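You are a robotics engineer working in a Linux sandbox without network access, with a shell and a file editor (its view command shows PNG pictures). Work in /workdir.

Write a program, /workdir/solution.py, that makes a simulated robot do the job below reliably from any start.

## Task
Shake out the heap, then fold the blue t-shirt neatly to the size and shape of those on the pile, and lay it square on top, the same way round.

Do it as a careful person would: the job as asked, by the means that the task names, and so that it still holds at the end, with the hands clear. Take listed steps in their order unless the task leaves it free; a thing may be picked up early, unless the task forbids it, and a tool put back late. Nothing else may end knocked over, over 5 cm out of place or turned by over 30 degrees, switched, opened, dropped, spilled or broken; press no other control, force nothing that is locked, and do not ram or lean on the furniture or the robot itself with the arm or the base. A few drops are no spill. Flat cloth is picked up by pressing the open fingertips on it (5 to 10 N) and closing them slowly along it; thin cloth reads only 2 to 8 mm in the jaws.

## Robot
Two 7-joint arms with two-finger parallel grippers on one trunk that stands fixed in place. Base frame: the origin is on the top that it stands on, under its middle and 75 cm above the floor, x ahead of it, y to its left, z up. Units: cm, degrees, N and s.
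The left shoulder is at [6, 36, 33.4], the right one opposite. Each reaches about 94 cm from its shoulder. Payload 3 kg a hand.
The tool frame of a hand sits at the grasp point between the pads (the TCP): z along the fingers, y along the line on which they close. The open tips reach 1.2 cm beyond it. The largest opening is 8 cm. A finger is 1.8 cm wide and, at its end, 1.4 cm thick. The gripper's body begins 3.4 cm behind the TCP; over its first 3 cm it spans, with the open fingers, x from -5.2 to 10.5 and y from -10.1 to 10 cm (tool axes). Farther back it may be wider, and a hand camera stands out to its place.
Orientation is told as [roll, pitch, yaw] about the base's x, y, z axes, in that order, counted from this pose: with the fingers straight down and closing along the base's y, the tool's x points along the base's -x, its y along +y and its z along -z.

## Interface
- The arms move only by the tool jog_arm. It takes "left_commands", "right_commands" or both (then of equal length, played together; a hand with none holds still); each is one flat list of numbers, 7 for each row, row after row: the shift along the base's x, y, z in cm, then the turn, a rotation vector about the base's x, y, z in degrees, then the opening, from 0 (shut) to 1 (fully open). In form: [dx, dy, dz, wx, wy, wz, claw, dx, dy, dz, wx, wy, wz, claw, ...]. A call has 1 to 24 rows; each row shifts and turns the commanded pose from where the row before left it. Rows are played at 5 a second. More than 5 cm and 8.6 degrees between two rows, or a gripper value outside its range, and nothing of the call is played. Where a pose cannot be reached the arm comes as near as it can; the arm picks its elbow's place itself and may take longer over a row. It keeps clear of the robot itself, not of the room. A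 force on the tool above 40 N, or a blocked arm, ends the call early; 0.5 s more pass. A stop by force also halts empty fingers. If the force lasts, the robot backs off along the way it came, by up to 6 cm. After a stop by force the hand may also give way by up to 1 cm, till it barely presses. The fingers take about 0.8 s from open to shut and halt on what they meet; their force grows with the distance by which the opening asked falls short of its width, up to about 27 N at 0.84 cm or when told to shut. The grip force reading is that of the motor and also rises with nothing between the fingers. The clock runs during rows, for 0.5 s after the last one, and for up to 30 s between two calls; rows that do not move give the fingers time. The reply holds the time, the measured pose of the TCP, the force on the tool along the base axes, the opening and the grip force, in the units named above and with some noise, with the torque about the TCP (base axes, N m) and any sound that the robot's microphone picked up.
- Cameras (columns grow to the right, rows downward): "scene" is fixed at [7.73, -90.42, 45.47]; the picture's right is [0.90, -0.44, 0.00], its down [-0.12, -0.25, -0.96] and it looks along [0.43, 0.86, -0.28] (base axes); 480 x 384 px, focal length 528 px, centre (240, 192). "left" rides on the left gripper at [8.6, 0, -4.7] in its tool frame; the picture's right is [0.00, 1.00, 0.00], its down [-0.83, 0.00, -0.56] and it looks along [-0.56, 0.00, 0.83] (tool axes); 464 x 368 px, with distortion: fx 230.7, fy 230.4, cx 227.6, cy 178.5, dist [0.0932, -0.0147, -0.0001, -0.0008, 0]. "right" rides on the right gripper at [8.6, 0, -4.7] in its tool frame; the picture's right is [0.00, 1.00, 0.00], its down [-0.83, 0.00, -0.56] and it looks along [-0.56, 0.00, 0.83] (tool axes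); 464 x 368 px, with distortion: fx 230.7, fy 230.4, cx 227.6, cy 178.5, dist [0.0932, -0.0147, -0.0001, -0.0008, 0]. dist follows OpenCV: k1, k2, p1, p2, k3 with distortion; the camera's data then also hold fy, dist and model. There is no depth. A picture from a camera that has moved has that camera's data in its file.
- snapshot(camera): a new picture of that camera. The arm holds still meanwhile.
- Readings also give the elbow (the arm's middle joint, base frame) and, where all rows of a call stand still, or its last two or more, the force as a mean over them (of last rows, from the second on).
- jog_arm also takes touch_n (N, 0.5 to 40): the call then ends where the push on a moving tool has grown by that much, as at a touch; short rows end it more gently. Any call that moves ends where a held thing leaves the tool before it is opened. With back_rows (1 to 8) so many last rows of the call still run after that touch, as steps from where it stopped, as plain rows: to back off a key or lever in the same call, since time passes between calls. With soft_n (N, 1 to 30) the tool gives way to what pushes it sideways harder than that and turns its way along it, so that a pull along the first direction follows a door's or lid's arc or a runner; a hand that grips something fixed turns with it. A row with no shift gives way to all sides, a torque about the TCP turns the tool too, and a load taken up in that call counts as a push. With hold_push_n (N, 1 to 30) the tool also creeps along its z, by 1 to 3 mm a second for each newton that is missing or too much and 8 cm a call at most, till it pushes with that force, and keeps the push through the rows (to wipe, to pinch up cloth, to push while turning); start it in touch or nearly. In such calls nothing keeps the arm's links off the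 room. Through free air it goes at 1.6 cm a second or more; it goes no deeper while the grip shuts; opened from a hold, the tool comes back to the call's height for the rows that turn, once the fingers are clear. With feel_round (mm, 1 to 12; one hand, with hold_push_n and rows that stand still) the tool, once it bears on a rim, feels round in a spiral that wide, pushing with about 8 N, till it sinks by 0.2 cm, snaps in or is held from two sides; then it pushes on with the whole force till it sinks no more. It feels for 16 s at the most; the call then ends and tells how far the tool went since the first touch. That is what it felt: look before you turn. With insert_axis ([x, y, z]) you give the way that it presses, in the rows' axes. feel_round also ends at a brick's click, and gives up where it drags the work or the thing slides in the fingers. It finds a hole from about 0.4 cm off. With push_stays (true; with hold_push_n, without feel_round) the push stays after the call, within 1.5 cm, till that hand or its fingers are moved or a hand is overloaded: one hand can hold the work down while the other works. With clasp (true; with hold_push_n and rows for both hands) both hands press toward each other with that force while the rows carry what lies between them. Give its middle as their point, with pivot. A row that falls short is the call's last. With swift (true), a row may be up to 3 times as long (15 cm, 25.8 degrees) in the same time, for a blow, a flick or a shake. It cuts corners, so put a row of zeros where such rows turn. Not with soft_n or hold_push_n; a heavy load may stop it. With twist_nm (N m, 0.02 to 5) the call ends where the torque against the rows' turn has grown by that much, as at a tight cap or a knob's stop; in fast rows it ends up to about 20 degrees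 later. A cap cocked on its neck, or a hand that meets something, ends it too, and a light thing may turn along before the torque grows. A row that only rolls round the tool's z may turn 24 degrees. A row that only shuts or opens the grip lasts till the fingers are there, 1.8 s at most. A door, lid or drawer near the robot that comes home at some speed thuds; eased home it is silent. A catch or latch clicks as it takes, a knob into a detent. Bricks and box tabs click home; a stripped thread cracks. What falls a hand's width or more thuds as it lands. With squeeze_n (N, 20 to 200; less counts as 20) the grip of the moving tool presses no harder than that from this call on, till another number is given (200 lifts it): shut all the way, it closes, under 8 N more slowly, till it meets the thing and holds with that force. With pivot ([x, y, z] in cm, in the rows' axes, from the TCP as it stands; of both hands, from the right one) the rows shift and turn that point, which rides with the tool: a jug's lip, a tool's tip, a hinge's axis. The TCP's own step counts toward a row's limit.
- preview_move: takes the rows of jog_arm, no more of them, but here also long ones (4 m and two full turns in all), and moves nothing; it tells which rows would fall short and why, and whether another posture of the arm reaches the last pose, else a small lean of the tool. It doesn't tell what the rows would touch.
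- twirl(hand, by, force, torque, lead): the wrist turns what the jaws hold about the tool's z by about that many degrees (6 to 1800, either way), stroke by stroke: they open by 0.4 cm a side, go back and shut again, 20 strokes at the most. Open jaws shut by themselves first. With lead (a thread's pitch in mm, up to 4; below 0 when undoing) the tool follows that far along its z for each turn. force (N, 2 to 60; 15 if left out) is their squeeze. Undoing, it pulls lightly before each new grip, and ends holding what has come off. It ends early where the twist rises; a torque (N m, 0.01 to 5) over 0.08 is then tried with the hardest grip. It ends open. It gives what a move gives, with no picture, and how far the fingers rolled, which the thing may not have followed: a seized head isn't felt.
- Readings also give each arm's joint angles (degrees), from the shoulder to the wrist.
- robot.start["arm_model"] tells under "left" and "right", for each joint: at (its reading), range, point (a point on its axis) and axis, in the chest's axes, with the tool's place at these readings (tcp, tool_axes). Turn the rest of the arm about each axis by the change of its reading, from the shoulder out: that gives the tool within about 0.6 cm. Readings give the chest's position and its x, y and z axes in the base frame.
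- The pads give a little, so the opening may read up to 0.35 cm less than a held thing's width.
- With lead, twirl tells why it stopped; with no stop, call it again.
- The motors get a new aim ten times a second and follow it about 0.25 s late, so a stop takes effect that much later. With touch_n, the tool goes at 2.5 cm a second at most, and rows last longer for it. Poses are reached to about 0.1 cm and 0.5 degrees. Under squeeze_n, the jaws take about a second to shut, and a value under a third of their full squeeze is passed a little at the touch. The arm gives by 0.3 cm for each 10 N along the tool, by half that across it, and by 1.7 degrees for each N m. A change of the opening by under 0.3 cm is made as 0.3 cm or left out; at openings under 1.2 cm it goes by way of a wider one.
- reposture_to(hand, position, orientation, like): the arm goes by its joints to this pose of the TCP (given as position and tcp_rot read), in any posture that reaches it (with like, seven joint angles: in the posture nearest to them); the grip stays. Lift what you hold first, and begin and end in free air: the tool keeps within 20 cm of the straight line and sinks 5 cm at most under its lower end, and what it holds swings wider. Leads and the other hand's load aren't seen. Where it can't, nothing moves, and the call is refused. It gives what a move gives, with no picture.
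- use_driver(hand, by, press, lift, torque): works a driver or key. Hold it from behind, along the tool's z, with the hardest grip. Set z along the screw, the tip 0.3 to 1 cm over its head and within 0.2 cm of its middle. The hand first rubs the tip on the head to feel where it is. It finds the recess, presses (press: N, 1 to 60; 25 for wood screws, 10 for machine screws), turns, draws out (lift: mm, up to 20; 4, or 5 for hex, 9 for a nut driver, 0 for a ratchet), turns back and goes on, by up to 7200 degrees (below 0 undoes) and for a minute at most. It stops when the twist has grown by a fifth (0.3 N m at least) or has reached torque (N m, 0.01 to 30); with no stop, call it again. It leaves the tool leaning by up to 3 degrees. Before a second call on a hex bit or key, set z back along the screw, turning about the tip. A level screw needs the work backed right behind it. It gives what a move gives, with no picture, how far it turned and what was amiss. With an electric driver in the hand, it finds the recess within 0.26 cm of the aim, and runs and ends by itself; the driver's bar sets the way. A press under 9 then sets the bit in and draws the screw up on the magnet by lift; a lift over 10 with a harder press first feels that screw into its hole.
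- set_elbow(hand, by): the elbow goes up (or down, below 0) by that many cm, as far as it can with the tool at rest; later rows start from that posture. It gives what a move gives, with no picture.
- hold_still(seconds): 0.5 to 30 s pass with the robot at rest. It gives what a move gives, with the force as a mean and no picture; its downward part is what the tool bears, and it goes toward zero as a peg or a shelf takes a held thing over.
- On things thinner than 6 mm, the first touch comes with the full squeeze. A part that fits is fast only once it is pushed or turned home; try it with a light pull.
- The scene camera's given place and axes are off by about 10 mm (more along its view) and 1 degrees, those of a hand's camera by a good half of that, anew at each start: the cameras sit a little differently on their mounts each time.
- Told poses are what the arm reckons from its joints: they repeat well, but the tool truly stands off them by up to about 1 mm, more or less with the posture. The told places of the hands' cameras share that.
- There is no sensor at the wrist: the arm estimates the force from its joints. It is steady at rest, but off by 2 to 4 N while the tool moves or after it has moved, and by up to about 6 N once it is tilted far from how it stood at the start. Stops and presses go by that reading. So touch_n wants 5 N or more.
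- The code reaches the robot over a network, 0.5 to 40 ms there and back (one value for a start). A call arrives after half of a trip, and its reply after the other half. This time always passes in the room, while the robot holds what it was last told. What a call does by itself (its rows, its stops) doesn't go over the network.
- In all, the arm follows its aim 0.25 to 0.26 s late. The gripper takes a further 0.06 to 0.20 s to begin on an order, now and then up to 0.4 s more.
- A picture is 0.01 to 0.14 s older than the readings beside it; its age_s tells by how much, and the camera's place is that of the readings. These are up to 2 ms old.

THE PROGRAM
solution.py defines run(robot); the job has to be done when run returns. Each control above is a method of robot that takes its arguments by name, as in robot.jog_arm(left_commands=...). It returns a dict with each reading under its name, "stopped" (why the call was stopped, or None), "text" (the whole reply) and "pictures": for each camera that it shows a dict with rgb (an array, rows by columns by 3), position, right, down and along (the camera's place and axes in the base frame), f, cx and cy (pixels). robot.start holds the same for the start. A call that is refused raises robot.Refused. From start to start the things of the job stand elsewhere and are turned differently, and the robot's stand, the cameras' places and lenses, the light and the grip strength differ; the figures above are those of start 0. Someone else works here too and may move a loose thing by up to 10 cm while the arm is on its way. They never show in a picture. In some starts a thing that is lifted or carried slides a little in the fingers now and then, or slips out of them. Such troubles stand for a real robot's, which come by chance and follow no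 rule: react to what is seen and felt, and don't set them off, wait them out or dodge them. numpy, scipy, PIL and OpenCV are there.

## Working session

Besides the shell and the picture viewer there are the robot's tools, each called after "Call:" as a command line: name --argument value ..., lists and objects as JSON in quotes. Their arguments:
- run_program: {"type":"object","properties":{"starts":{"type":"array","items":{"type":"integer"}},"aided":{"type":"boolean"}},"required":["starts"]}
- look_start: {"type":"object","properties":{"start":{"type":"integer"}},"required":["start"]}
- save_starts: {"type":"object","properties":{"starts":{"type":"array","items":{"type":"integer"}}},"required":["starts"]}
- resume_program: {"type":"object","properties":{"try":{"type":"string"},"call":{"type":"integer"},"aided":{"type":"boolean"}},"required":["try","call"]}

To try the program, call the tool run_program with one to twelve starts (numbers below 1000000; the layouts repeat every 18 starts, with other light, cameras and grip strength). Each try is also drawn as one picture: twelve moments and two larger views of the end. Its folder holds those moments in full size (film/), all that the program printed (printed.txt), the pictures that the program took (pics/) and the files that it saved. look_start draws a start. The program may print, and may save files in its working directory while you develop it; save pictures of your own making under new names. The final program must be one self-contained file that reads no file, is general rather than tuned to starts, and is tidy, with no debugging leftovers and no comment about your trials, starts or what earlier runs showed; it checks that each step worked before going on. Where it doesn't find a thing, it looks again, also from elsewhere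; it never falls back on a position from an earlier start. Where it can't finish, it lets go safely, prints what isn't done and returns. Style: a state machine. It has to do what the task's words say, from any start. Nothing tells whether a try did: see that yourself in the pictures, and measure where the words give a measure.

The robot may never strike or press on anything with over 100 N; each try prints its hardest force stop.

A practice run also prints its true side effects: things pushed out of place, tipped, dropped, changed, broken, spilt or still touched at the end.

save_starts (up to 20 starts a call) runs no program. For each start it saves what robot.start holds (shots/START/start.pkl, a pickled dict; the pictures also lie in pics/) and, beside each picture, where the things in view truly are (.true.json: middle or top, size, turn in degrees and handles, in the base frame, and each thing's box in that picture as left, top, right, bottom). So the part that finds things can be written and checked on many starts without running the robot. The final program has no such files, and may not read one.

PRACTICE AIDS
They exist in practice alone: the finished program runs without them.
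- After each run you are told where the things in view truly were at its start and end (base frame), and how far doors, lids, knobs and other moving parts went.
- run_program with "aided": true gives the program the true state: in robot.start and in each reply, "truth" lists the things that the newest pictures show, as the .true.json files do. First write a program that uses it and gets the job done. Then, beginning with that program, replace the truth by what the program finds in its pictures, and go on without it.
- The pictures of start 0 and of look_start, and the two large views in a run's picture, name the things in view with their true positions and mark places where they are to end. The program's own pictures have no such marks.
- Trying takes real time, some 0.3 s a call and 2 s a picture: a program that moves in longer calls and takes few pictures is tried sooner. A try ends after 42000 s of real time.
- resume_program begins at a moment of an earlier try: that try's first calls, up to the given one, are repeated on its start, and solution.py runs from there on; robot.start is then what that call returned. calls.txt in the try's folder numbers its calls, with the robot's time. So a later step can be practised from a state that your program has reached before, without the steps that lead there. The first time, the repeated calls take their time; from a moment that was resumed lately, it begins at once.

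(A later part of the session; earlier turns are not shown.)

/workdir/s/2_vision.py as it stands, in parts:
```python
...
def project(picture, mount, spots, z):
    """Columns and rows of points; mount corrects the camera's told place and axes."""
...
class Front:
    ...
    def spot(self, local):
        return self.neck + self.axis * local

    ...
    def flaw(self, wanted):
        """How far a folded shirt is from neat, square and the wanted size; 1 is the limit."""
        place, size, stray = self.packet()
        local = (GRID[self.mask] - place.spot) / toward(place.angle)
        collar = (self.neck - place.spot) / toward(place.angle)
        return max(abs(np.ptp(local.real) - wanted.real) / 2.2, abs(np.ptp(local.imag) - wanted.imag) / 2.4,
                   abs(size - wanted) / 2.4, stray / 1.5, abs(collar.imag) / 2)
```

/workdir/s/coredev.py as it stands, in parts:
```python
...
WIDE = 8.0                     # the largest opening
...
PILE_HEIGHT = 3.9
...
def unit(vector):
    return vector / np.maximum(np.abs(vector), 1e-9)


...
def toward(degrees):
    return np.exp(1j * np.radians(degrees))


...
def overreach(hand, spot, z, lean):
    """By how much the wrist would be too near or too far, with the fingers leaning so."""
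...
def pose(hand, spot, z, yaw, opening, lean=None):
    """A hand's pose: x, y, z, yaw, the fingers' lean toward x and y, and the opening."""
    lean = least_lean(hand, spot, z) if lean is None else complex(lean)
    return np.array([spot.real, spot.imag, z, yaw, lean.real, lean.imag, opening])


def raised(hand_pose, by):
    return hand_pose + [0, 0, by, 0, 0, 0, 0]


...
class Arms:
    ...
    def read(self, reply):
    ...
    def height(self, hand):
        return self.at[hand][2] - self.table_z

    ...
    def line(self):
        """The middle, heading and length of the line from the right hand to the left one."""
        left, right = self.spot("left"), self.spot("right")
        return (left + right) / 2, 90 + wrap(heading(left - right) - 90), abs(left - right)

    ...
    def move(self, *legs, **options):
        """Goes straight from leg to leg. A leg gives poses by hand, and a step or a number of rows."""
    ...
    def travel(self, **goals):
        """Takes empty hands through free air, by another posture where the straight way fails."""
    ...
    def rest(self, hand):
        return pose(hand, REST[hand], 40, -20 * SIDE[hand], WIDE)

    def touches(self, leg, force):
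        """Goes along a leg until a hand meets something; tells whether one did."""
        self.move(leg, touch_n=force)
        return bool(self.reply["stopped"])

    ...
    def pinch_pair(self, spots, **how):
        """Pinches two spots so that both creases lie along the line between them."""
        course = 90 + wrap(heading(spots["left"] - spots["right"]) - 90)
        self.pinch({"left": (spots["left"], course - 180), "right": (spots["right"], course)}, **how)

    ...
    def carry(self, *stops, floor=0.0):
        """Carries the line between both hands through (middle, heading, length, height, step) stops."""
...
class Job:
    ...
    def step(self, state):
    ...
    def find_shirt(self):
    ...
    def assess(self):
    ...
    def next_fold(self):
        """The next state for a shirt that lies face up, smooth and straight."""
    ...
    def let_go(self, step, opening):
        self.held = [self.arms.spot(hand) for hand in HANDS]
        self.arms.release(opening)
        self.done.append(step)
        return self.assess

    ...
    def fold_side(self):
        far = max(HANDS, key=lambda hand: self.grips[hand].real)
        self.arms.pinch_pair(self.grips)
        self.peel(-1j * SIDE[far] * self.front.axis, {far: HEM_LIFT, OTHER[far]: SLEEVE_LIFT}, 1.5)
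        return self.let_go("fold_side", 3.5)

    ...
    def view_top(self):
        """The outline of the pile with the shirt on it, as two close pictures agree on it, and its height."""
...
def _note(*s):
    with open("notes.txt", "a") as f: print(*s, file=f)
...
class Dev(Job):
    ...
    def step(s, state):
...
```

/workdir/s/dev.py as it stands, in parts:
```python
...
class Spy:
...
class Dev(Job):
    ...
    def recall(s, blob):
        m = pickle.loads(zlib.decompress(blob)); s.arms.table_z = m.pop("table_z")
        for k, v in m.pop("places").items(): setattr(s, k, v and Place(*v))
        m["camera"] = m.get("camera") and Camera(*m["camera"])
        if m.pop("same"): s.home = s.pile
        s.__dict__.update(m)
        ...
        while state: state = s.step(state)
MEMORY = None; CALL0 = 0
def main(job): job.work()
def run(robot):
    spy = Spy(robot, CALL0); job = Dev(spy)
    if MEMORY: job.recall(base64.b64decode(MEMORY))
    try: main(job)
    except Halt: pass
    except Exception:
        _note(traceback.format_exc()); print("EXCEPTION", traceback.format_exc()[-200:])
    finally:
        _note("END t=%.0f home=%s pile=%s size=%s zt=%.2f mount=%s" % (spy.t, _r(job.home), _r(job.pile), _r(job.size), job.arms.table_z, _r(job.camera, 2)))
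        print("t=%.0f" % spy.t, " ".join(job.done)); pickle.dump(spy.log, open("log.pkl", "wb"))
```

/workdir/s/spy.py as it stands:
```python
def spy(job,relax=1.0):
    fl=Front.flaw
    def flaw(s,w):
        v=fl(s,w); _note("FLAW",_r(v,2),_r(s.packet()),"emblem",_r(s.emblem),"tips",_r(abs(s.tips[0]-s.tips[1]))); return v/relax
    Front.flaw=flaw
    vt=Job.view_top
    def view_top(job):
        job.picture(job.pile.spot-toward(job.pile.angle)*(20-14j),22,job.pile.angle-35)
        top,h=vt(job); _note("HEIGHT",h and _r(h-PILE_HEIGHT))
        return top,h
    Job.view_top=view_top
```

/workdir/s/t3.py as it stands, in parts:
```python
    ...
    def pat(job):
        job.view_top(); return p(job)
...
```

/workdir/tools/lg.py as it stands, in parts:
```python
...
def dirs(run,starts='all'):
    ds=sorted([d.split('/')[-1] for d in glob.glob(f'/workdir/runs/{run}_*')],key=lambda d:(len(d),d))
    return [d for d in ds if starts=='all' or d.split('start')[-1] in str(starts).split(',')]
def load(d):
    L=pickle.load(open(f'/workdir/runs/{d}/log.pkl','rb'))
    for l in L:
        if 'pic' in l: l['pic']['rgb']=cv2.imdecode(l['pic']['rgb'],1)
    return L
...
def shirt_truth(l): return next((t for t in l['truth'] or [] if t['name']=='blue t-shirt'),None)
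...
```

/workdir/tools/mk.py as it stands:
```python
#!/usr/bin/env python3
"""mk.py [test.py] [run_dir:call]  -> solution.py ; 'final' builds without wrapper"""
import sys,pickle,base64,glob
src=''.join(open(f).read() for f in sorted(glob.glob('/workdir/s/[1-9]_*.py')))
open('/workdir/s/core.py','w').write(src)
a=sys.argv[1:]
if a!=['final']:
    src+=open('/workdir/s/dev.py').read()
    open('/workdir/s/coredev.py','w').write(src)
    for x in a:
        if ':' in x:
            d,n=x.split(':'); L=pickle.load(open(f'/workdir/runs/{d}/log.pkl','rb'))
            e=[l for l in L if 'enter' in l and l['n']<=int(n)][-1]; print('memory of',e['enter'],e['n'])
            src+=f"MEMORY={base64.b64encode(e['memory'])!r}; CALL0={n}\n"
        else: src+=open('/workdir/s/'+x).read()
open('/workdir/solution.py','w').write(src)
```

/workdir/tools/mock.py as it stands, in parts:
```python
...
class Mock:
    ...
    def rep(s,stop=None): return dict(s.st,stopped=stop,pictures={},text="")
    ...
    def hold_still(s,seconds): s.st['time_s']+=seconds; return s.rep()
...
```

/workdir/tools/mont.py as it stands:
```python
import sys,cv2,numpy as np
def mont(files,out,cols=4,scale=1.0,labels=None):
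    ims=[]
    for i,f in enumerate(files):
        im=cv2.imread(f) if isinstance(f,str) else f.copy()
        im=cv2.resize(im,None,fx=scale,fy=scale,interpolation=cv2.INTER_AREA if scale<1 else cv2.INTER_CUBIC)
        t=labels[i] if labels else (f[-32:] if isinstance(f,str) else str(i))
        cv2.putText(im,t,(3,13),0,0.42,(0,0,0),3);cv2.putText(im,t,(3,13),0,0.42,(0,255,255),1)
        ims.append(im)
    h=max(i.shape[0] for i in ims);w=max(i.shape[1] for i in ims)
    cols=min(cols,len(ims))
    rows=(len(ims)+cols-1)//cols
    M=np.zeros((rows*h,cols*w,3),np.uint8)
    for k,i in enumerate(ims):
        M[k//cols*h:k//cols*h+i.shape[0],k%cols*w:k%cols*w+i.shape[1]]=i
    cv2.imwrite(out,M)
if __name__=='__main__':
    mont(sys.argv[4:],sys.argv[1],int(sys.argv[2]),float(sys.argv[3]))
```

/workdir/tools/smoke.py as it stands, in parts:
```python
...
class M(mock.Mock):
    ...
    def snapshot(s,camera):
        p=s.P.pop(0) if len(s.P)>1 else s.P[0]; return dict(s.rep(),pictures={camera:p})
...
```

View /workdir/view/a.png

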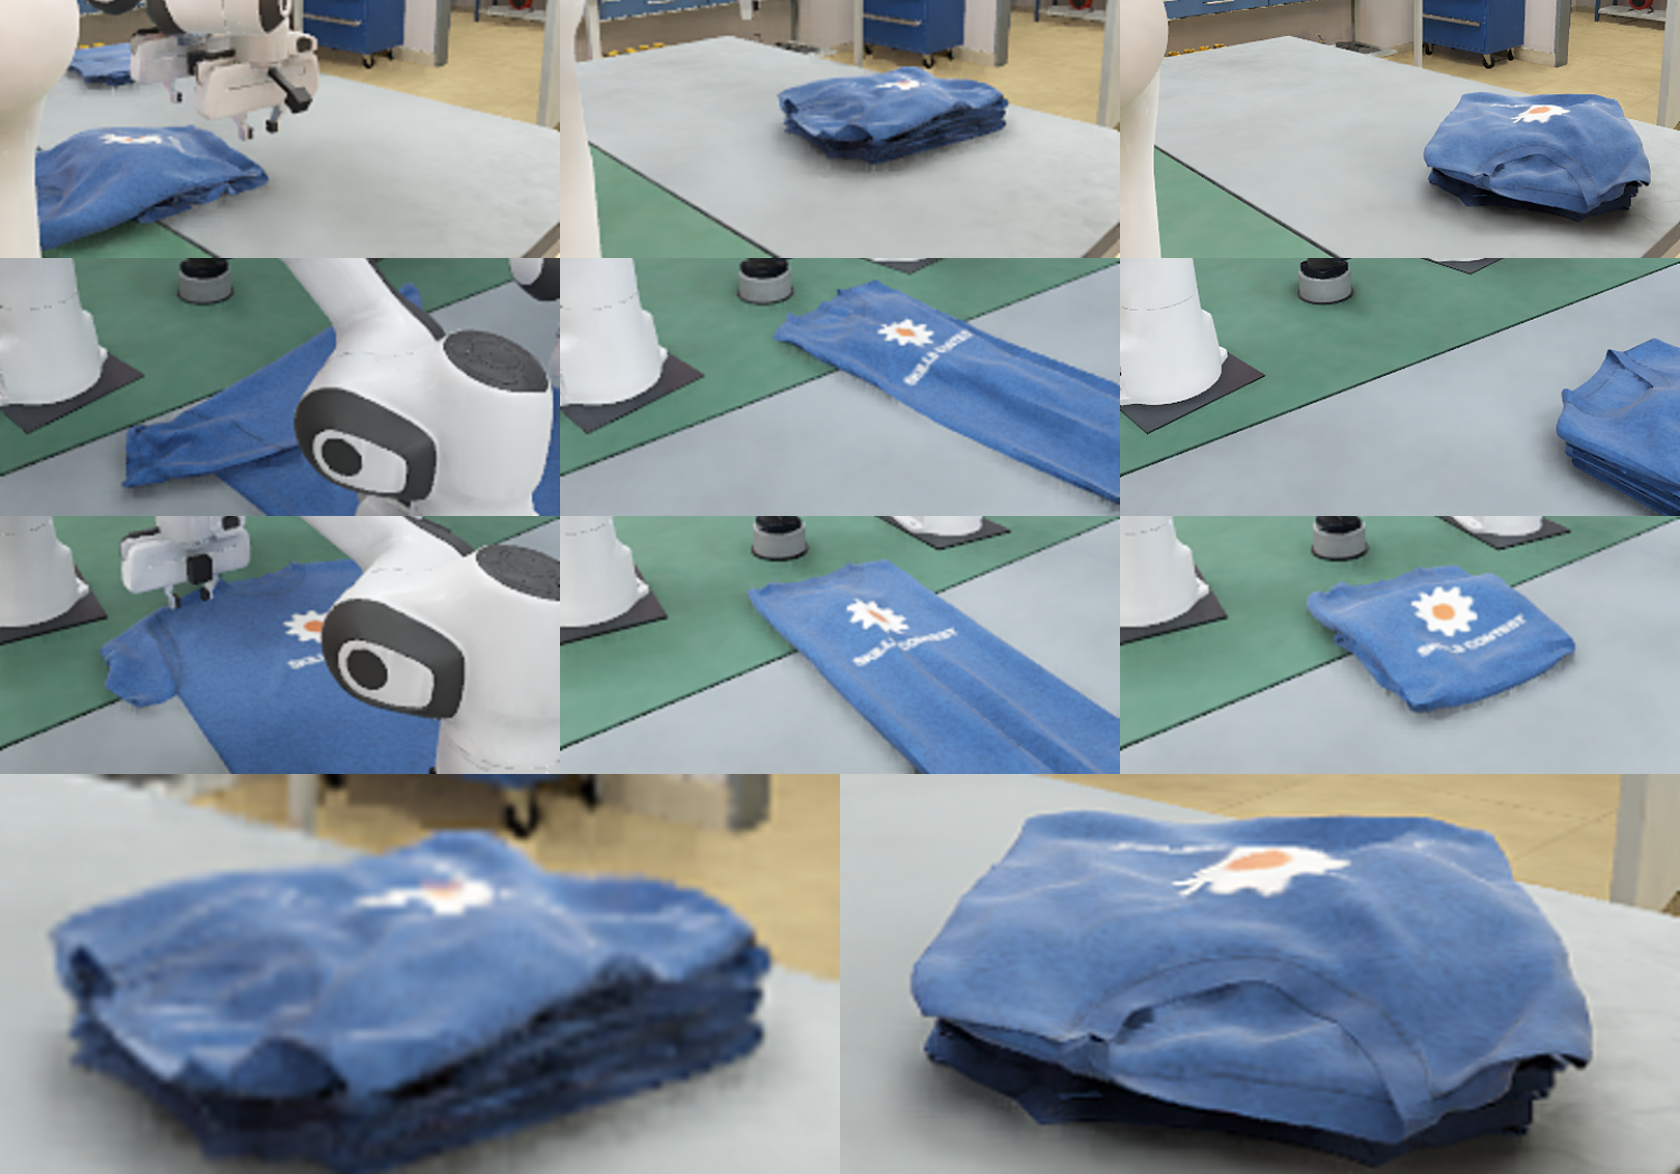

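```bash
cd /workdir && cat > tools/tops.py <<'E'
import sys; sys.path.insert(0,'/workdir/tools')
from lg import *
import re,os
for run in sys.argv[1:]:
  for d in dirs(run):
    if not os.path.exists(f'/workdir/runs/{d}/log.pkl'): continue
    L=pickle.load(open(f'/workdir/runs/{d}/log.pkl','rb'))
    m=re.search(r'zt=([-\d.]+)',open(f'/workdir/runs/{d}/notes.txt').read().split('END')[-1])
    if not m or not any(l.get('enter')=='fold_side' for l in L): continue
    zt=float(m[1]); o=[]
    for i,e in enumerate(L):
        if e.get('enter') in('shake','spread','turn_over','lay_flat','fold_side','fold_bottom','inspect'):
            p=next((l for l in L[i:] if 'pic' in l),None); t=p and shirt_truth(p)
            if not t: continue
            s='%s %.1f'%({'fold_side':'SIDE','fold_bottom':'BOT','inspect':'PILE'}.get(e['enter'],e['enter'][:2]),t['top_z']-zt-3.9*(e['enter']=='inspect'))
            if e['enter']=='fold_side':
                C=[complex(*c[:2]) for c in t['own_corners']]; n=complex(*t['neck'][:2]); ax=unit((C[0]+C[1])/2-n)
                if o[-1].startswith('SIDE'): s+=' sl%s hem%.1f'%(rr([((c-n)/ax).imag*np.sign(k) for c,k in zip(C[2:],K)]),((C[1]-C[0])/ax).imag*np.sign(K[0]))
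                else: K=[(c-n).imag for c in [complex(*c[:2]) for c in t0['own_corners'][2:]]]
            t0=t; o.append(s)
    print(d,'|'.join(o))
E
cd /tmp && python3 /workdir/tools/tops.py 026 027 028 029 030 031 032 033 034 2>&1 | sed 's/, /,/g'
```

```text
026_start45 tu 14.3|la 14.3|SIDE 14.3|SIDE 14.3 sl[13.7,4.6] hem-5.2|SIDE 14.3 sl[13.7,4.6] hem-5.2|SIDE 14.3 sl[13.7,4.6] hem-5.2|BOT 14.3|BOT 14.3
027_start54 sh 4.8|sh 4.8|sp 4.1|sp 3.4|la 3.5|SIDE 3.4|SIDE 3.9 sl[-9.9,-1.5] hem14.4|BOT 5.3
028_start78 sh 6.0|sh 5.0|sp 3.5|sp 3.4|la 3.1|SIDE 2.6|SIDE 2.8 sl[4.7,3.4] hem21.6|BOT 6.0
028_start81 sh 3.8|sh 6.5|sp 6.0|sp 3.4|sp 2.7|la 4.0|SIDE 3.5|SIDE 3.4 sl[2.3,1.2] hem15.2|BOT 4.5
028_start82 sh 4.9|sh 6.2|sp 6.0|sp 4.4|sp 3.6|tu 3.0|tu 3.2|la 3.2|tu 3.3|la 3.3|SIDE 4.0|SIDE 3.7 sl[6.3,0.8] hem25.0|BOT 5.6
028_start86 sh 5.8|sh 5.2|sp 5.2|sp 4.0|sp 3.1|la 3.6|SIDE 2.4|sh 4.5|sh 4.4
029_start90 sh 5.2|sh 6.0|sp 4.0|la 4.6|tu 7.0|sh 4.2|sh 4.2|sp 3.5|la 3.3|la 3.4|tu 5.0|la 3.2|SIDE 3.2|SIDE 3.0 sl[6.6,-4.7] hem12.2|BOT 4.7
029_start97 sh 5.7|sh 4.8|sp 4.6|sp 2.9|la 2.8|SIDE 2.9|SIDE 2.5 sl[7.1,4.5] hem5.1|BOT 4.4|PILE 3.4
031_start109 sh 4.5|sh 5.0|sp 5.1|sp 2.9|la 3.7|sp 3.2|la 3.0|SIDE 2.6|SIDE 3.9 sl[-0.6,2.3] hem4.0|BOT 5.2|PILE 3.7
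031_start111 sh 4.0|sh 5.0|sp 3.1|sp 2.5|la 2.7|SIDE 2.5|SIDE 2.7 sl[5.3,6.2] hem2.4|BOT 4.5|PILE 3.8
031_start112 sh 5.6|sh 5.4|sp 3.8|sp 3.4|la 3.8|sp 3.5|la 2.6|SIDE 3.4|SIDE 3.3 sl[2.8,3.4] hem4.4|BOT 5.2|PILE 4.2
031_start123 sh 5.6|sh 4.9|sp 4.2|sp 4.2|la 3.3|sp 5.3|la 2.5|SIDE 2.5|SIDE 3.1 sl[1.4,6.0] hem3.6|BOT 5.2|PILE 3.9
031_start125 sh 7.0|sh 5.2|sp 4.7|tu 5.7|la 3.8|sp 3.4|la 3.0|SIDE 3.1|SIDE 3.1 sl[4.5,-1.7] hem4.2|BOT 5.9|PILE 3.9
032_start128 sh 7.3|sh 7.6|sh 5.5|sp 3.8|sp 2.8|la 3.4|SIDE 3.3|SIDE 3.3 sl[-0.1,3.1] hem3.2|BOT 5.0|PILE 3.7
032_start132 sh 6.9|sh 5.8|sp 4.6|sp 3.1|la 2.4|SIDE 3.6|SIDE 3.7 sl[2.7,6.1] hem3.7|BOT 7.0|PILE 6.2
032_start135 sh 4.5|sh 6.1|sp 5.9|sp 6.4|sp 4.0|sp 4.2|la 3.3|la 3.7|sp 3.7|la 3.3|SIDE 3.2|SIDE 3.3 sl[9.9,6.2] hem3.2|BOT 4.9|PILE 3.3
032_start137 sh 6.0|sh 6.0|sp 4.7|sp 3.5|la 3.6|SIDE 3.1|SIDE 3.0 sl[9.4,0.2] hem5.2|BOT 4.4|PILE 3.7
034_start144 sh 7.2|sh 5.1|sp 3.0|sp 5.0|la 2.1|SIDE 2.5|SIDE 2.9 sl[1.0,8.0] hem1.3|BOT 4.4|PILE 3.3
034_start149 sh 5.7|sh 4.1|sp 4.1|sp 4.1|la 3.3|sp 3.8|la 2.6|SIDE 3.6|SIDE 4.4 sl[9.3,2.0] hem0.9|BOT 7.4|PILE 5.3
034_start152 sh 5.1|sh 5.5|sp 4.2|sp 5.8|la 3.2|sp 3.9|la 2.8|SIDE 3.0|SIDE 3.8 sl[2.4,-0.4] hem5.1|BOT 4.3|PILE 4.0
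034_start154 sh 6.7|sh 7.4|sp 4.8|sp 3.8|la 2.3|SIDE 2.8|SIDE 2.6 sl[5.4,6.0] hem4.4|BOT 4.7|sh 6.8|sh 5.2|sh 5.2|sp 3.2|tu 5.8|la 3.3
034_start157 sh 5.9|sh 7.9|sp 4.0|sp 2.7|la 4.3|SIDE 4.0|SIDE 3.2 sl[2.5,4.5] hem3.3|BOT 5.5|PILE 3.8
```

```bash
cd /workdir && cat > tools/pinches.py <<'E'
import sys,re,glob
for run in sys.argv[1:]:
  for d in sorted(glob.glob(f'/workdir/runs/{run}_*')):
    try: N=open(d+'/notes.txt').read().split('\n')
    except: continue
    o=[];st=''
    for i,l in enumerate(N):
        if l.startswith('STATE'): st=l.split()[1]
        if re.search(r'n=\d+S?H',l) and st in('lay_flat','fold_side','fold_bottom','draw'):
            top=next((re.search(r',([-\d.]+)\]( slab|$)',m) for m in N[i:] if 'snap shirt' in m),None)
            o.append('%s %s>%s ^%s'%(st.replace('fold_',''),'/'.join(re.findall(r'o=([\d.]+)',l)),'/'.join(re.findall(r'o=([\d.]+)',N[i+1])),top and top[1]))
    if any('side' in x for x in o): print(d[-12:],' | '.join(o[max(0,[k for k,x in enumerate(o) if 'side' in x][0]-1):]).replace('0.','.'))
E
python3 tools/pinches.py 027 028 029 030 031 032 033 034
```

```text
/027_start54 lay_flat .44/.42>.44/.36 ^.89 | side .32/.34>.27/.34 ^.71 | side .34/.30>.34/.30 ^.47 | bottom .32/.44>.29/.42 ^.34
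/028_start78 lay_flat .25/.28>.25/.28 ^2.9 | side .31/.31>.31/.31 ^2.4 | side .39/.39>.39/.34 ^2.5 | bottom .31/.28>.22/.25 ^5.8 | draw .64/.39>.62/.39 ^None
/028_start81 lay_flat .36/.33>.36/.33 ^3.5 | side .43/.40>.40/.40 ^3.0 | side .46/.36>.46/.36 ^2.9 | bottom .43/.43>.43/.43 ^4.0 | draw .66/.36>.63/.36 ^None
/028_start82 lay_flat .25/.43>.24/.43 ^3.1 | side .34/.41>.27/.43 ^3.8 | side .39/.39>.39/.35 ^3.5 | bottom .38/.29>.35/.31 ^5.4 | draw .70/.50>.62/.46 ^None
/028_start86 lay_flat .37/.37>.34/.37 ^3.2 | side .37/.43>.37/.43 ^2.0
/029_start90 lay_flat .23/.35>.20/.35 ^2.7 | side .23/.43>.23/.43 ^2.7 | side .47/.62>.31/.59 ^2.5 | bottom .27/.23>.27/.23 ^4.2
/029_start97 lay_flat .40/.31>.40/.31 ^2.0 | side .55/.31>.55/.31 ^2.1 | side .46/.29>.31/.29 ^1.7 | bottom .29/.40>.29/.40 ^3.6 | draw 1.36/1.41>.35/.66 ^6.5
031_start109 lay_flat .71/.57>.40/.55 ^2.2 | side .67/.48>.67/.46 ^1.8 | side .34/.40>.34/.40 ^3.1 | bottom .61/.71>.48/.44 ^4.4 | draw .97/.84>.92/.71 ^6.8
031_start111 lay_flat .57/.51>.54/.49 ^2.2 | side .70/.57>.68/.57 ^2.0 | side .51/.57>.49/.54 ^2.2 | bottom .24/.51>.24/.24 ^4.0 | draw .95/.68>.86/.65 ^7.2
031_start112 lay_flat .52/.75>.49/.41 ^2.3 | side .23/.49>.23/.46 ^3.1 | side .38/.41>.41/.41 ^3.0 | bottom .29/.70>.29/.75 ^4.9 | draw .78/.78>.70/.70 ^7.8
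031_start123 lay_flat .22/.62>.22/.25 ^1.9 | side .47/.28>.34/.28 ^1.9 | side .22/.37>.22/.37 ^2.5 | bottom .40/.22>.43/.22 ^4.6 | draw .68/.74>.65/.65 ^7.2
031_start125 lay_flat .51/.48>.48/.48 ^2.2 | side .54/.54>.35/.51 ^2.3 | side .51/.32>.32/.29 ^2.3 | bottom .22/.67>.22/.67 ^5.1 | draw .74/.83>.70/.77 ^7.0
032_start128 lay_flat .49/.40>.46/.40 ^3.0 | side .54/.46>.34/.29 ^2.9 | side .55/.51>.38/.53 ^2.9 | bottom .23/.23>.23/.23 ^4.6 | draw 1.47/1.40>.76/.61 ^7.2
032_start132 lay_flat .40/.40>.25/.38 ^2.3 | side .53/.23>.53/.20 ^3.5 | side .20/.30>.20/.30 ^3.6 | bottom .53/.33>.55/.33 ^6.9 | draw .57/.40>.55/.38 ^1.0
032_start135 lay_flat .62/.22>.34/.22 ^3.0 | side .56/.40>.34/.40 ^2.9 | side .22/.22>.22/.22 ^3.0 | bottom .56/.84>.43/.84 ^4.6 | draw .71/.81>.68/.78 ^6.9
032_start137 lay_flat .43/.28>.43/.27 ^2.9 | side .55/.27>.34/.27 ^2.4 | side .41/.35>.41/.35 ^2.3 | bottom .83/.57>.83/.32 ^3.7 | draw 1.04/.45>.95/.43 ^6.9
034_start144 lay_flat .60/.67>.58/.36 ^1.6 | side .53/.29>.35/.25 ^2.0 | side .69/.37>.65/.38 ^2.4 | bottom .21/.84>.22/.88 ^3.9 | draw .62/.84>.31/.80 ^6.7
034_start149 lay_flat .27/.62>.27/.35 ^2.3 | side .51/.27>.51/.27 ^3.3 | side .43/.27>.23/.27 ^4.1 | bottom .70/.20>.66/.20 ^7.1 | draw .66/.66>.62/.43 ^8.9
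034_start152 lay_flat .54/.48>.34/.44 ^1.9 | side .46/.40>.42/.22 ^2.1 | side .48/.32>.48/.32 ^2.9 | bottom .52/.42>.26/.42 ^3.4 | draw 1.24/1.44>.68/.76 ^7.0
034_start154 lay_flat .25/.25>.25/.25 ^1.4 | side .32/.34>.32/.32 ^1.8 | side .29/.34>.29/.34 ^1.7 | bottom .67/.25>.69/.25 ^3.7 | lay_flat .36/.63>.36/.42 ^2.4
034_start157 lay_flat .40/.72>.40/.28 ^3.8 | side .72/.60>.36/.32 ^3.5 | side .32/.76>.32/.40 ^2.7 | bottom .24/.28>.24/.24 ^5.0 | draw .80/.84>.36/.72 ^7.2
```

```bash
cd /workdir && cat s/t3.py && cat > s/exp.py <<'E'
def side(job,x,tag,y=0,up=0):
    a=job.arms
    a.travel(right=pose("right",complex(x,y-29),24,90,WIDE,35j),left=a.rest("left"))
    a.move({"right":pose("right",complex(x,y-29),11+up,90,WIDE,35j),"step":5})
    job.robot.hold_still(seconds=0.5)
    job.robot.state=tag; _note("VIEW",tag)
    job.robot.snapshot(camera="right"); job.robot.snapshot(camera="scene")
    a.move({"right":pose("right",complex(x,y-32),28,60,WIDE,10j)})
def scene(job,tag):
    job.robot.state=tag; _note("VIEW",tag); job.robot.snapshot(camera="scene")
def palm(job,offs,h,lean=64):
    a=job.arms; ax=toward(job.pile.angle)
    ps=[pose("left",job.pile.spot+ax*o,a.table_z+PILE_HEIGHT+h,job.pile.angle-180,WIDE,lean*ax) for o in offs]
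    a.travel(left=raised(ps[0],16),right=a.rest("right"))
    for p in ps:
        a.move({"left":raised(p,7),"step":4})
        a.touches({"left":p,"step":1},10)
        scene(job,"palm")
        a.move({"left":raised(p,7),"step":3})
E
cat > s/t4.py <<'E'
def main(job):
    spy(job,1.3); a=job.arms
    job.find_shirt(); job.next_fold(); job.fold_side(); job.assess(); job.fold_side(); side(job,35,"strip"); job.assess()
    a.pinch_pair(job.grips, thickness=1.1)
    middle,course,length=a.line(); inw=1j*toward(course); low=a.height("left")+.6; length+=.5
    go=lambda *st:a.carry(*((middle+inw*by,course,length,h,s) for by,h,s in st))
    go((13,21,6),(31,32,6)); scene(job,"top")
    go((24,30,3)); scene(job,"arc")
    go((12,18,4.5)); scene(job,"half")
    go((2.5,low+1.3,4.5),(0,low,2)); job.let_go("fold_bottom",3.5)
    side(job,36,"packet")
    job.find_shirt(); job.front.flaw(job.size)
    job.step(job.fetch_pile); job.step(job.draw)
    x=job.pile.spot.real
    side(job,x,"drawn",0,3); job.pat(); side(job,x,"patted",0,3)
    palm(job,(-3,3,9,15,20),3.2); side(job,x,"palmed",0,3)
    job.view_top()
E
python3 - <<'E'
import sys; sys.path.insert(0,'/workdir/tools')
from lg import *
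for o in (-3,9,20): print(overreach('left',73+o,7,64+0j))
E
ls tools; sed -n 1,60p tools/smoke.py
```

```text
def main(job):
    spy(job,1.5)
    p=Job.pat
    def pat(job):
        job.view_top(); return p(job)
    Job.pat=pat
    job.stop=lambda j,n: n in("shake","spread","turn_over","take_off","return_pile")
    job.go(job.assess)
0.0
0.0
5.792876000771372
cache.py
draws.py
dry.py
ed.py
ends.py
fit.py
flat.py
folds.py
hems.py
lg.py
mk.py
mock.py
mont.py
n.sh
o.py
oldhem.py
orth.py
pinches.py
redo.py
route.py
seq.py
show.py
smoke.py
states.py
t1.py
t2.py
tips.py
tops.py
z.py
"""runs solution.py whole on the stand-in with the pictures of an earlier try"""
import sys; sys.path.insert(0,'/workdir/tools')
from lg import load,pickle
import mock
class M(mock.Mock):
    def __init__(s): s.start=pickle.load(open('/workdir/shots/0/start.pkl','rb')); s.st={k:v for k,v in s.start.items() if k not in('pictures','arm_model')}; s.P=[]
    def snapshot(s,camera):
        p=s.P.pop(0) if len(s.P)>1 else s.P[0]; return dict(s.rep(),pictures={camera:p})
m=M(); m.P=[l['pic'] for l in load(sys.argv[1]) if 'pic' in l]
sys.path.insert(0,'/workdir'); import solution; solution.run(m)
```

```bash
cd /workdir && python3 - <<'E'
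s=open('s/exp.py').read()
s=s.replace("job.pile.angle-180,WIDE,lean*ax)","job.pile.angle+90,WIDE,-1j*lean*ax)")
s=s.replace('''    a.travel(left=raised(ps[0],16),right=a.rest("right"))''','''    a.travel(left=pose("left",job.pile.spot,30,job.pile.angle+90,WIDE),right=a.rest("right"))
    a.move({"left":raised(ps[0],16)})''')
open('s/exp.py','w').write(s)
s=open('s/t4.py').read()
s=s.replace("(-3,3,9,15,20),3.2","(4+7j,4+2j,4-3j,4-8j,4-13j),3.0")
open('s/t4.py','w').write(s)
E
python3 tools/mk.py spy.py exp.py t4.py 034_start149:129 && cat > /tmp/sm.py <<'E'
import sys; sys.path.insert(0,'/workdir/tools')
from lg import load,pickle
import mock
class M(mock.Mock):
    def __init__(s): s.start=pickle.load(open('/workdir/shots/0/start.pkl','rb')); s.st={k:v for k,v in s.start.items() if k not in('pictures','arm_model')}; s.P=[]
    def snapshot(s,camera):
        p=s.P.pop(0) if len(s.P)>1 and camera=='left' else s.P[0]; return dict(s.rep(),pictures={camera:p})
m=M(); m.P=[l['pic'] for l in load(sys.argv[1]) if 'pic' in l and l['n']>int(sys.argv[2]) and l['cam']=='left']
sys.path.insert(0,'/workdir'); import solution; solution.run(m)
E
cp /tmp/sm.py tools/smoke2.py; cd /tmp && rm -f notes.txt && python3 sm.py 034_start149 123 && tail -5 notes.txt | cut -c1-200
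```

```text
memory of fold_side 129
t=151 loosen shake spread spread lay_flat spread lay_flat fold_side fold_side fold_bottom draw
  #276 snap
  #277 jog n=5S dt=2.0 t=151 re=0 l[73.1,10.4,46.0][5,-2,-90] F=[0,0,0] o=8.00 q=[32,5,5,113,-1,62,38] r[39.0,-45.0,40.0][0,0,20] F=[0,0,0] o=8.00 q=[-22,-23,0,142,0,61,-22]
  #279 snap
HEIGHT 4.9
END t=151 home=[(65.0, 61.1), -2.3] pile=[(73.1, 0.4), -1.9] size=(37.1, 28.5) zt=-0.28 mount=[[-0.04, 0.22, -0.4, -0.05, 0.51, 0.39], [0.08, 0.02, 5.14]]
```

```bash
cd /workdir && python3 - <<'E'
s=open('tools/mk.py').read()
s=s.replace('''src+=f"MEMORY={base64.b64encode(e['memory'])!r}; CALL0={n}\\n"''','''t=re.search(r'STATE \\w+ after #%d t=(\\d+)'%e['n'],open(f'/workdir/runs/{d}/notes.txt').read())[1]
            src+=f"MEMORY[{t}]=({base64.b64encode(e['memory'])!r},{n})\\n"''').replace("import sys,","import re,sys,")
open('tools/mk.py','w').write(s)
s=open('s/dev.py').read()
s=s.replace("MEMORY = None; CALL0 = 0","MEMORY = {}").replace('''    spy = Spy(robot, CALL0); job = Dev(spy)
    if MEMORY: job.recall(base64.b64decode(MEMORY))''','''    blob, call0 = MEMORY[min(MEMORY, key=lambda t: abs(t - robot.start["time_s"]))] if MEMORY else (None, 0)
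    spy = Spy(robot, call0); job = Dev(spy)
    if blob: job.recall(base64.b64decode(blob))''')
open('s/dev.py','w').write(s)
E
python3 tools/mk.py spy.py exp.py t4.py 034_start149:129 034_start154:104 && grep -o "^MEMORY\[[0-9]*" solution.py; cd /tmp && rm -f notes.txt && python3 sm.py 034_start149 123
```

```text
memory of fold_side 129
memory of fold_side 104
MEMORY[238
MEMORY[178
t=148 loosen shake spread spread lay_flat fold_side fold_side fold_bottom draw
```

Call:
resume_program --try "034_start149" --call 129 --aided true

```text
start 149: the program ran to its end; ended at 501 s after 167 calls; force stops 0; side effects: shirts was pushed out of place; picture: runs/035_start149/film.png
truly, at the start (base frame, cm): blue t-shirt middle [49.3, -17.3, 5.0], its own corners (two of the hem, then the upper outer ends) [[58.1, -20.0, -0.2], [55.3, -18.6, -0.2], [57.4, -11.2, 2.2], [56.4, -12.1, -0.3]], the middle of its top edge [46.3, -16.7, 8.3], 10% lying open
truly, at the end (base frame, cm): blue t-shirt middle [75.4, -1.9, 4.7], its own corners (two of the hem, then the upper outer ends) [[65.6, -8.7, 3.9], [66.3, 15.4, 0.4], [66.6, 10.3, 4.6], [63.0, -17.4, 1.7]], the middle of its top edge [55.9, 1.4, 2.7], 34% lying open; folded blue t-shirt middle [75.5, -2.9, 2.5], turned 85.0 degrees
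t=500 loosen shake spread spread lay_flat spread lay_flat fold_side fold_side fold_bottom draw
```

Call:
resume_program --try "034_start154" --call 104 --aided true

```text
start 154: the program ran to its end; ended at 420 s after 159 calls; force stops 0; side effects: shirts was pushed out of place; picture: runs/036_start154/film.png
truly, at the start (base frame, cm): blue t-shirt middle [46.4, -23.6, 4.4], its own corners (two of the hem, then the upper outer ends) [[54.8, -27.4, -0.8], [52.2, -25.6, -0.8], [55.1, -18.6, 1.6], [54.0, -19.3, -0.9]], the middle of its top edge [43.4, -22.7, 7.8], 10% lying open
truly, at the end (base frame, cm): blue t-shirt middle [76.6, -0.7, 4.1], its own corners (two of the hem, then the upper outer ends) [[66.3, -15.5, 2.2], [64.1, 7.2, 3.3], [68.6, 3.8, 3.8], [64.9, -3.0, 3.7]], the middle of its top edge [57.2, 0.2, 3.1], 33% lying open
t=418 loosen shake spread spread lay_flat fold_side fold_side fold_bottom draw
```

```bash
cd /workdir && ls -l --time-style=full-iso runs/035_start149/notes.txt runs/036_start154/notes.txt && cat > tools/views.py <<'E'
"""views.py dir [cols]: tagged views of an experiment"""
import sys; sys.path.insert(0,'/workdir/tools')
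from lg import *
ims=[];labs=[]
for d in sys.argv[1].split(','):
  L=load(d); skip=sys.argv[2].split(',') if len(sys.argv)>2 else []
  for l in L:
    if 'pic' in l and l['cam']!='left' and l['state'] not in skip:
        im=l['pic']['rgb'][...,::-1]; t=shirt_truth(l)
        if l['cam']=='scene':
            if prev['cam']=='right' or not t: prev=l; continue
            b=t.get('box'); c=((b[0]+b[2])/2,(b[1]+b[3])/2); w=max(b[2]-b[0],(b[3]-b[1])*2)*1.1+10
            im=cv2.getRectSubPix(im.copy(),(int(w),int(w/2)),c)
        else: im=im[:232]
        ims.append(cv2.resize(im,(560,280),interpolation=cv2.INTER_CUBIC)); labs.append(f"{d[-3:]} {l['state']} top {t and t['top_z']}")
        if t: print(d[-3:],l['state'],t['own_corners'],t['neck'],t['top_z'])
    if 'pic' in l: prev=l
mont(ims,'/workdir/view/a.png',3,1,labs)
E
cd /tmp; python3 /workdir/tools/views.py 035_start149 | sed 's/, /,/g'; grep -h "FLAW\|HEIGHT" /workdir/runs/03[56]*/notes.txt
```

```text
-rw-r--r-- 1 agent agent 24373 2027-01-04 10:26:30.840412367 +0000 runs/035_start149/notes.txt
-rw-r--r-- 1 agent agent 21022 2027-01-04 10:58:22.488099884 +0000 runs/036_start154/notes.txt
149 strip [[79.6,-0.1,-0.2],[80.5,4.9,-0.2],[29.5,9.6,0.1],[28.0,0.1,-0.3]] [14.0,2.3,0.2] 2.9
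FLAW 14.91 [[(47.8, 6.4), -3.6], (67.9, 35.6), 4.5] emblem (22.2, -0.5) tips 14.9
FLAW 14.52 [[(47.5, 1.6), -1.8], (67.9, 25.6), 1.2] emblem (22.2, -0.6) tips 14.7
FLAW 2.55 [[(34.6, 1.4), -5.2], (38.5, 31.2), 3.8] emblem (21.2, -0.2) tips 14.4
FLAW 1.95 [[(34.5, 1.4), -5.1], (38.2, 31.2), 2.5] emblem (21.2, -0.2) tips 14.5
HEIGHT 2.4
FLAW 15.01 [[(47.7, 5.4), -1.9], (68.8, 36.4), 5.7] emblem (22.3, -0.2) tips 15.5
FLAW 14.76 [[(47.1, 0.5), -0.2], (67.9, 25.7), 1.1] emblem (22.2, 0.4) tips 14.2
FLAW 1.45 [[(34.3, -0.8), 2.3], (38.5, 30.4), 2.2] emblem (21.5, 0.2) tips 15.2
FLAW 1.51 [[(34.2, -0.8), 2.1], (38.5, 30.4), 2.3] emblem (21.6, 0.2) tips 15.2
HEIGHT 2.9Traceback (most recent call last):
  File "/workdir/tools/views.py", line 12, in <module>
    b=t.get('box'); c=((b[0]+b[2])/2,(b[1]+b[3])/2); w=max(b[2]-b[0],(b[3]-b[1])*2)*1.1+10
                        ~^^^
TypeError: 'NoneType' object is not subscriptable
```

View /workdir/view/a.png

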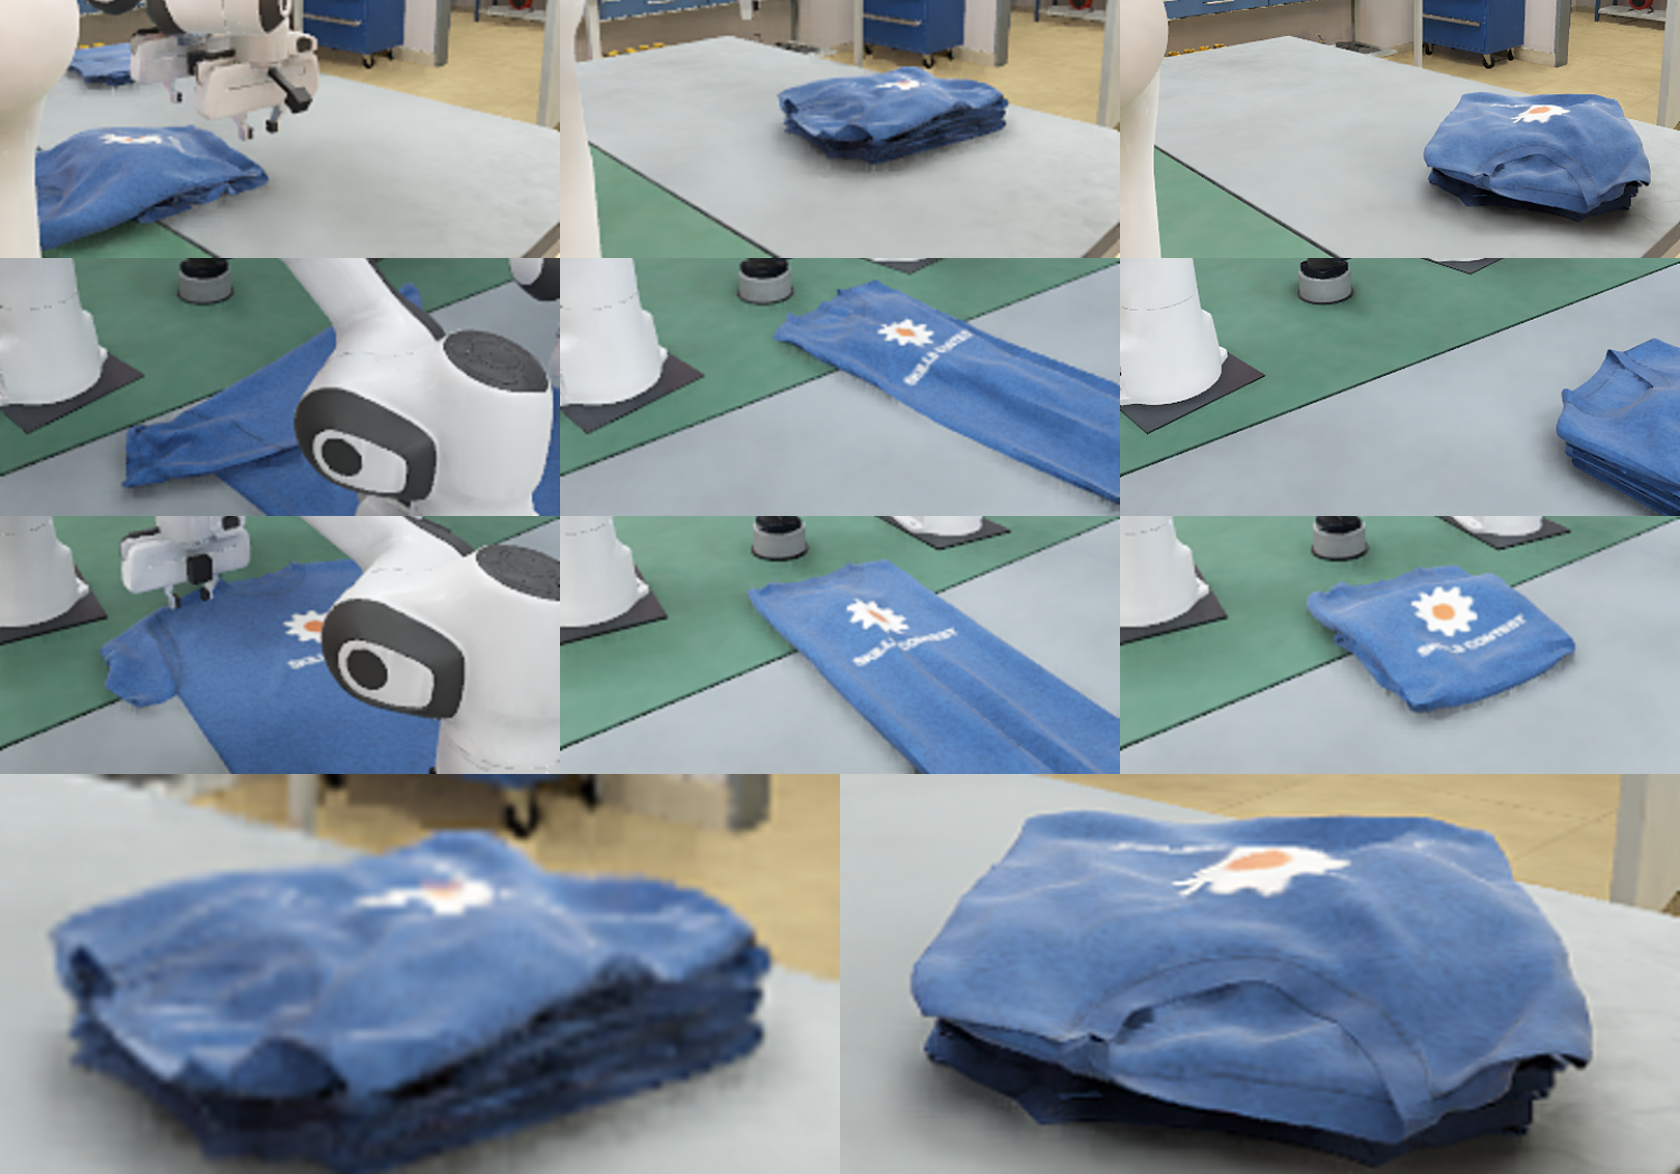

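```bash
cd /workdir && python3 - <<'E'
s=open('tools/views.py').read()
s=s.replace("b=t.get('box'); c=((b[0]+b[2])/2,(b[1]+b[3])/2); w=max(b[2]-b[0],(b[3]-b[1])*2)*1.1+10","m=t['centre']; c=tuple(float(v) for v in project(l['pic'],np.zeros(6),complex(*m[:2]),m[2])); w=l['pic']['f']*(60+t['top_z'])/np.linalg.norm(np.subtract(m,l['pic']['position']))")
open('tools/views.py','w').write(s)
E
cd /tmp; python3 /workdir/tools/views.py 035_start149 | sed 's/, /,/g'; cp /workdir/view/a.png /workdir/view/b.png;  python3 /workdir/tools/views.py 036_start154 palm | sed 's/, /,/g'; grep -h "STATE" /workdir/runs/035*/notes.txt | cut -c1-50
```

```text
149 strip [[79.6,-0.1,-0.2],[80.5,4.9,-0.2],[29.5,9.6,0.1],[28.0,0.1,-0.3]] [14.0,2.3,0.2] 2.9
149 top [[24.6,-2.8,0.3],[22.5,14.1,0.3],[18.3,12.7,4.2],[19.3,-9.8,-0.3]] [10.2,4.3,0.9] 31.1
149 arc [[30.0,-3.8,-0.2],[28.4,14.0,-0.2],[25.9,12.9,2.3],[22.5,-11.5,-0.3]] [13.3,5.3,0.8] 29.6
149 half [[30.0,-3.8,-0.3],[28.5,13.9,-0.3],[26.3,12.8,0.7],[22.5,-11.5,-0.3]] [12.9,5.4,0.7] 17.6
149 packet [[31.3,-3.6,-0.5],[30.3,13.7,-0.3],[28.2,12.8,0.8],[26.2,-12.1,-0.3]] [15.8,4.1,-0.2] 5.4
149 drawn [[65.6,-8.7,3.9],[66.3,15.4,0.5],[66.6,10.3,4.6],[63.0,-17.4,1.7]] [55.8,1.4,2.7] 9.3
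149 patted [[65.6,-8.7,3.9],[66.3,15.4,0.5],[66.6,10.3,4.6],[63.0,-17.4,1.7]] [55.8,1.4,2.6] 9.1
149 palm [[65.6,-8.7,3.9],[66.2,15.4,0.5],[66.6,10.3,4.6],[63.0,-17.4,1.7]] [55.9,1.5,2.7] 9.1
149 palm [[65.6,-8.7,3.9],[66.3,15.4,0.4],[66.6,10.3,4.6],[63.0,-17.4,1.7]] [55.9,1.4,2.7] 9.1
149 palm [[65.6,-8.7,3.9],[66.3,15.4,0.4],[66.6,10.3,4.6],[63.0,-17.4,1.7]] [55.9,1.4,2.7] 9.1
149 palm [[65.6,-8.7,3.9],[66.3,15.4,0.4],[66.6,10.3,4.6],[63.1,-17.4,1.7]] [55.9,1.4,2.7] 8.7
149 palm [[65.6,-8.7,3.9],[66.3,15.4,0.4],[66.6,10.3,4.6],[63.0,-17.4,1.7]] [55.9,1.4,2.7] 8.9
149 palmed [[65.6,-8.7,3.9],[66.3,15.4,0.4],[66.6,10.3,4.6],[63.0,-17.4,1.7]] [55.9,1.4,2.7] 8.9
154 strip [[79.8,-0.9,-0.8],[79.0,3.0,-0.8],[30.2,4.2,-0.9],[30.5,0.2,0.9]] [14.3,0.1,0.0] 2.6
154 top [[16.7,-13.1,-0.7],[22.0,5.6,-0.8],[19.3,2.0,4.0],[17.6,-2.7,0.5]] [12.9,0.3,0.1] 30.8
154 arc [[22.7,-14.5,-0.8],[25.9,5.9,-0.8],[28.0,2.7,2.0],[25.1,-2.3,-0.8]] [14.7,0.7,0.2] 29.3
154 half [[23.9,-15.0,-0.7],[26.1,6.0,-0.8],[28.8,3.1,-0.1],[24.9,-2.3,-0.7]] [14.1,0.7,-0.2] 17.3
154 packet [[26.1,-15.4,-0.2],[27.1,6.2,-0.8],[29.8,3.1,0.0],[26.0,-2.3,-0.7]] [16.1,-0.2,-0.8] 3.9
154 drawn [[66.3,-15.5,2.2],[64.1,7.2,3.3],[68.6,3.8,3.9],[64.9,-3.0,3.7]] [57.2,0.2,3.1] 7.5
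154 patted [[66.3,-15.5,2.2],[64.1,7.2,3.3],[68.6,3.8,3.8],[64.9,-3.0,3.7]] [57.2,0.2,3.1] 7.0
154 palmed [[66.3,-15.5,2.2],[64.1,7.2,3.3],[68.6,3.8,3.8],[64.9,-3.0,3.7]] [57.2,0.2,3.1] 6.9
STATE fetch_pile after #192 t=354 grips={'left': (
STATE draw after #222 t=392 grips={'left': (51.1, 
```

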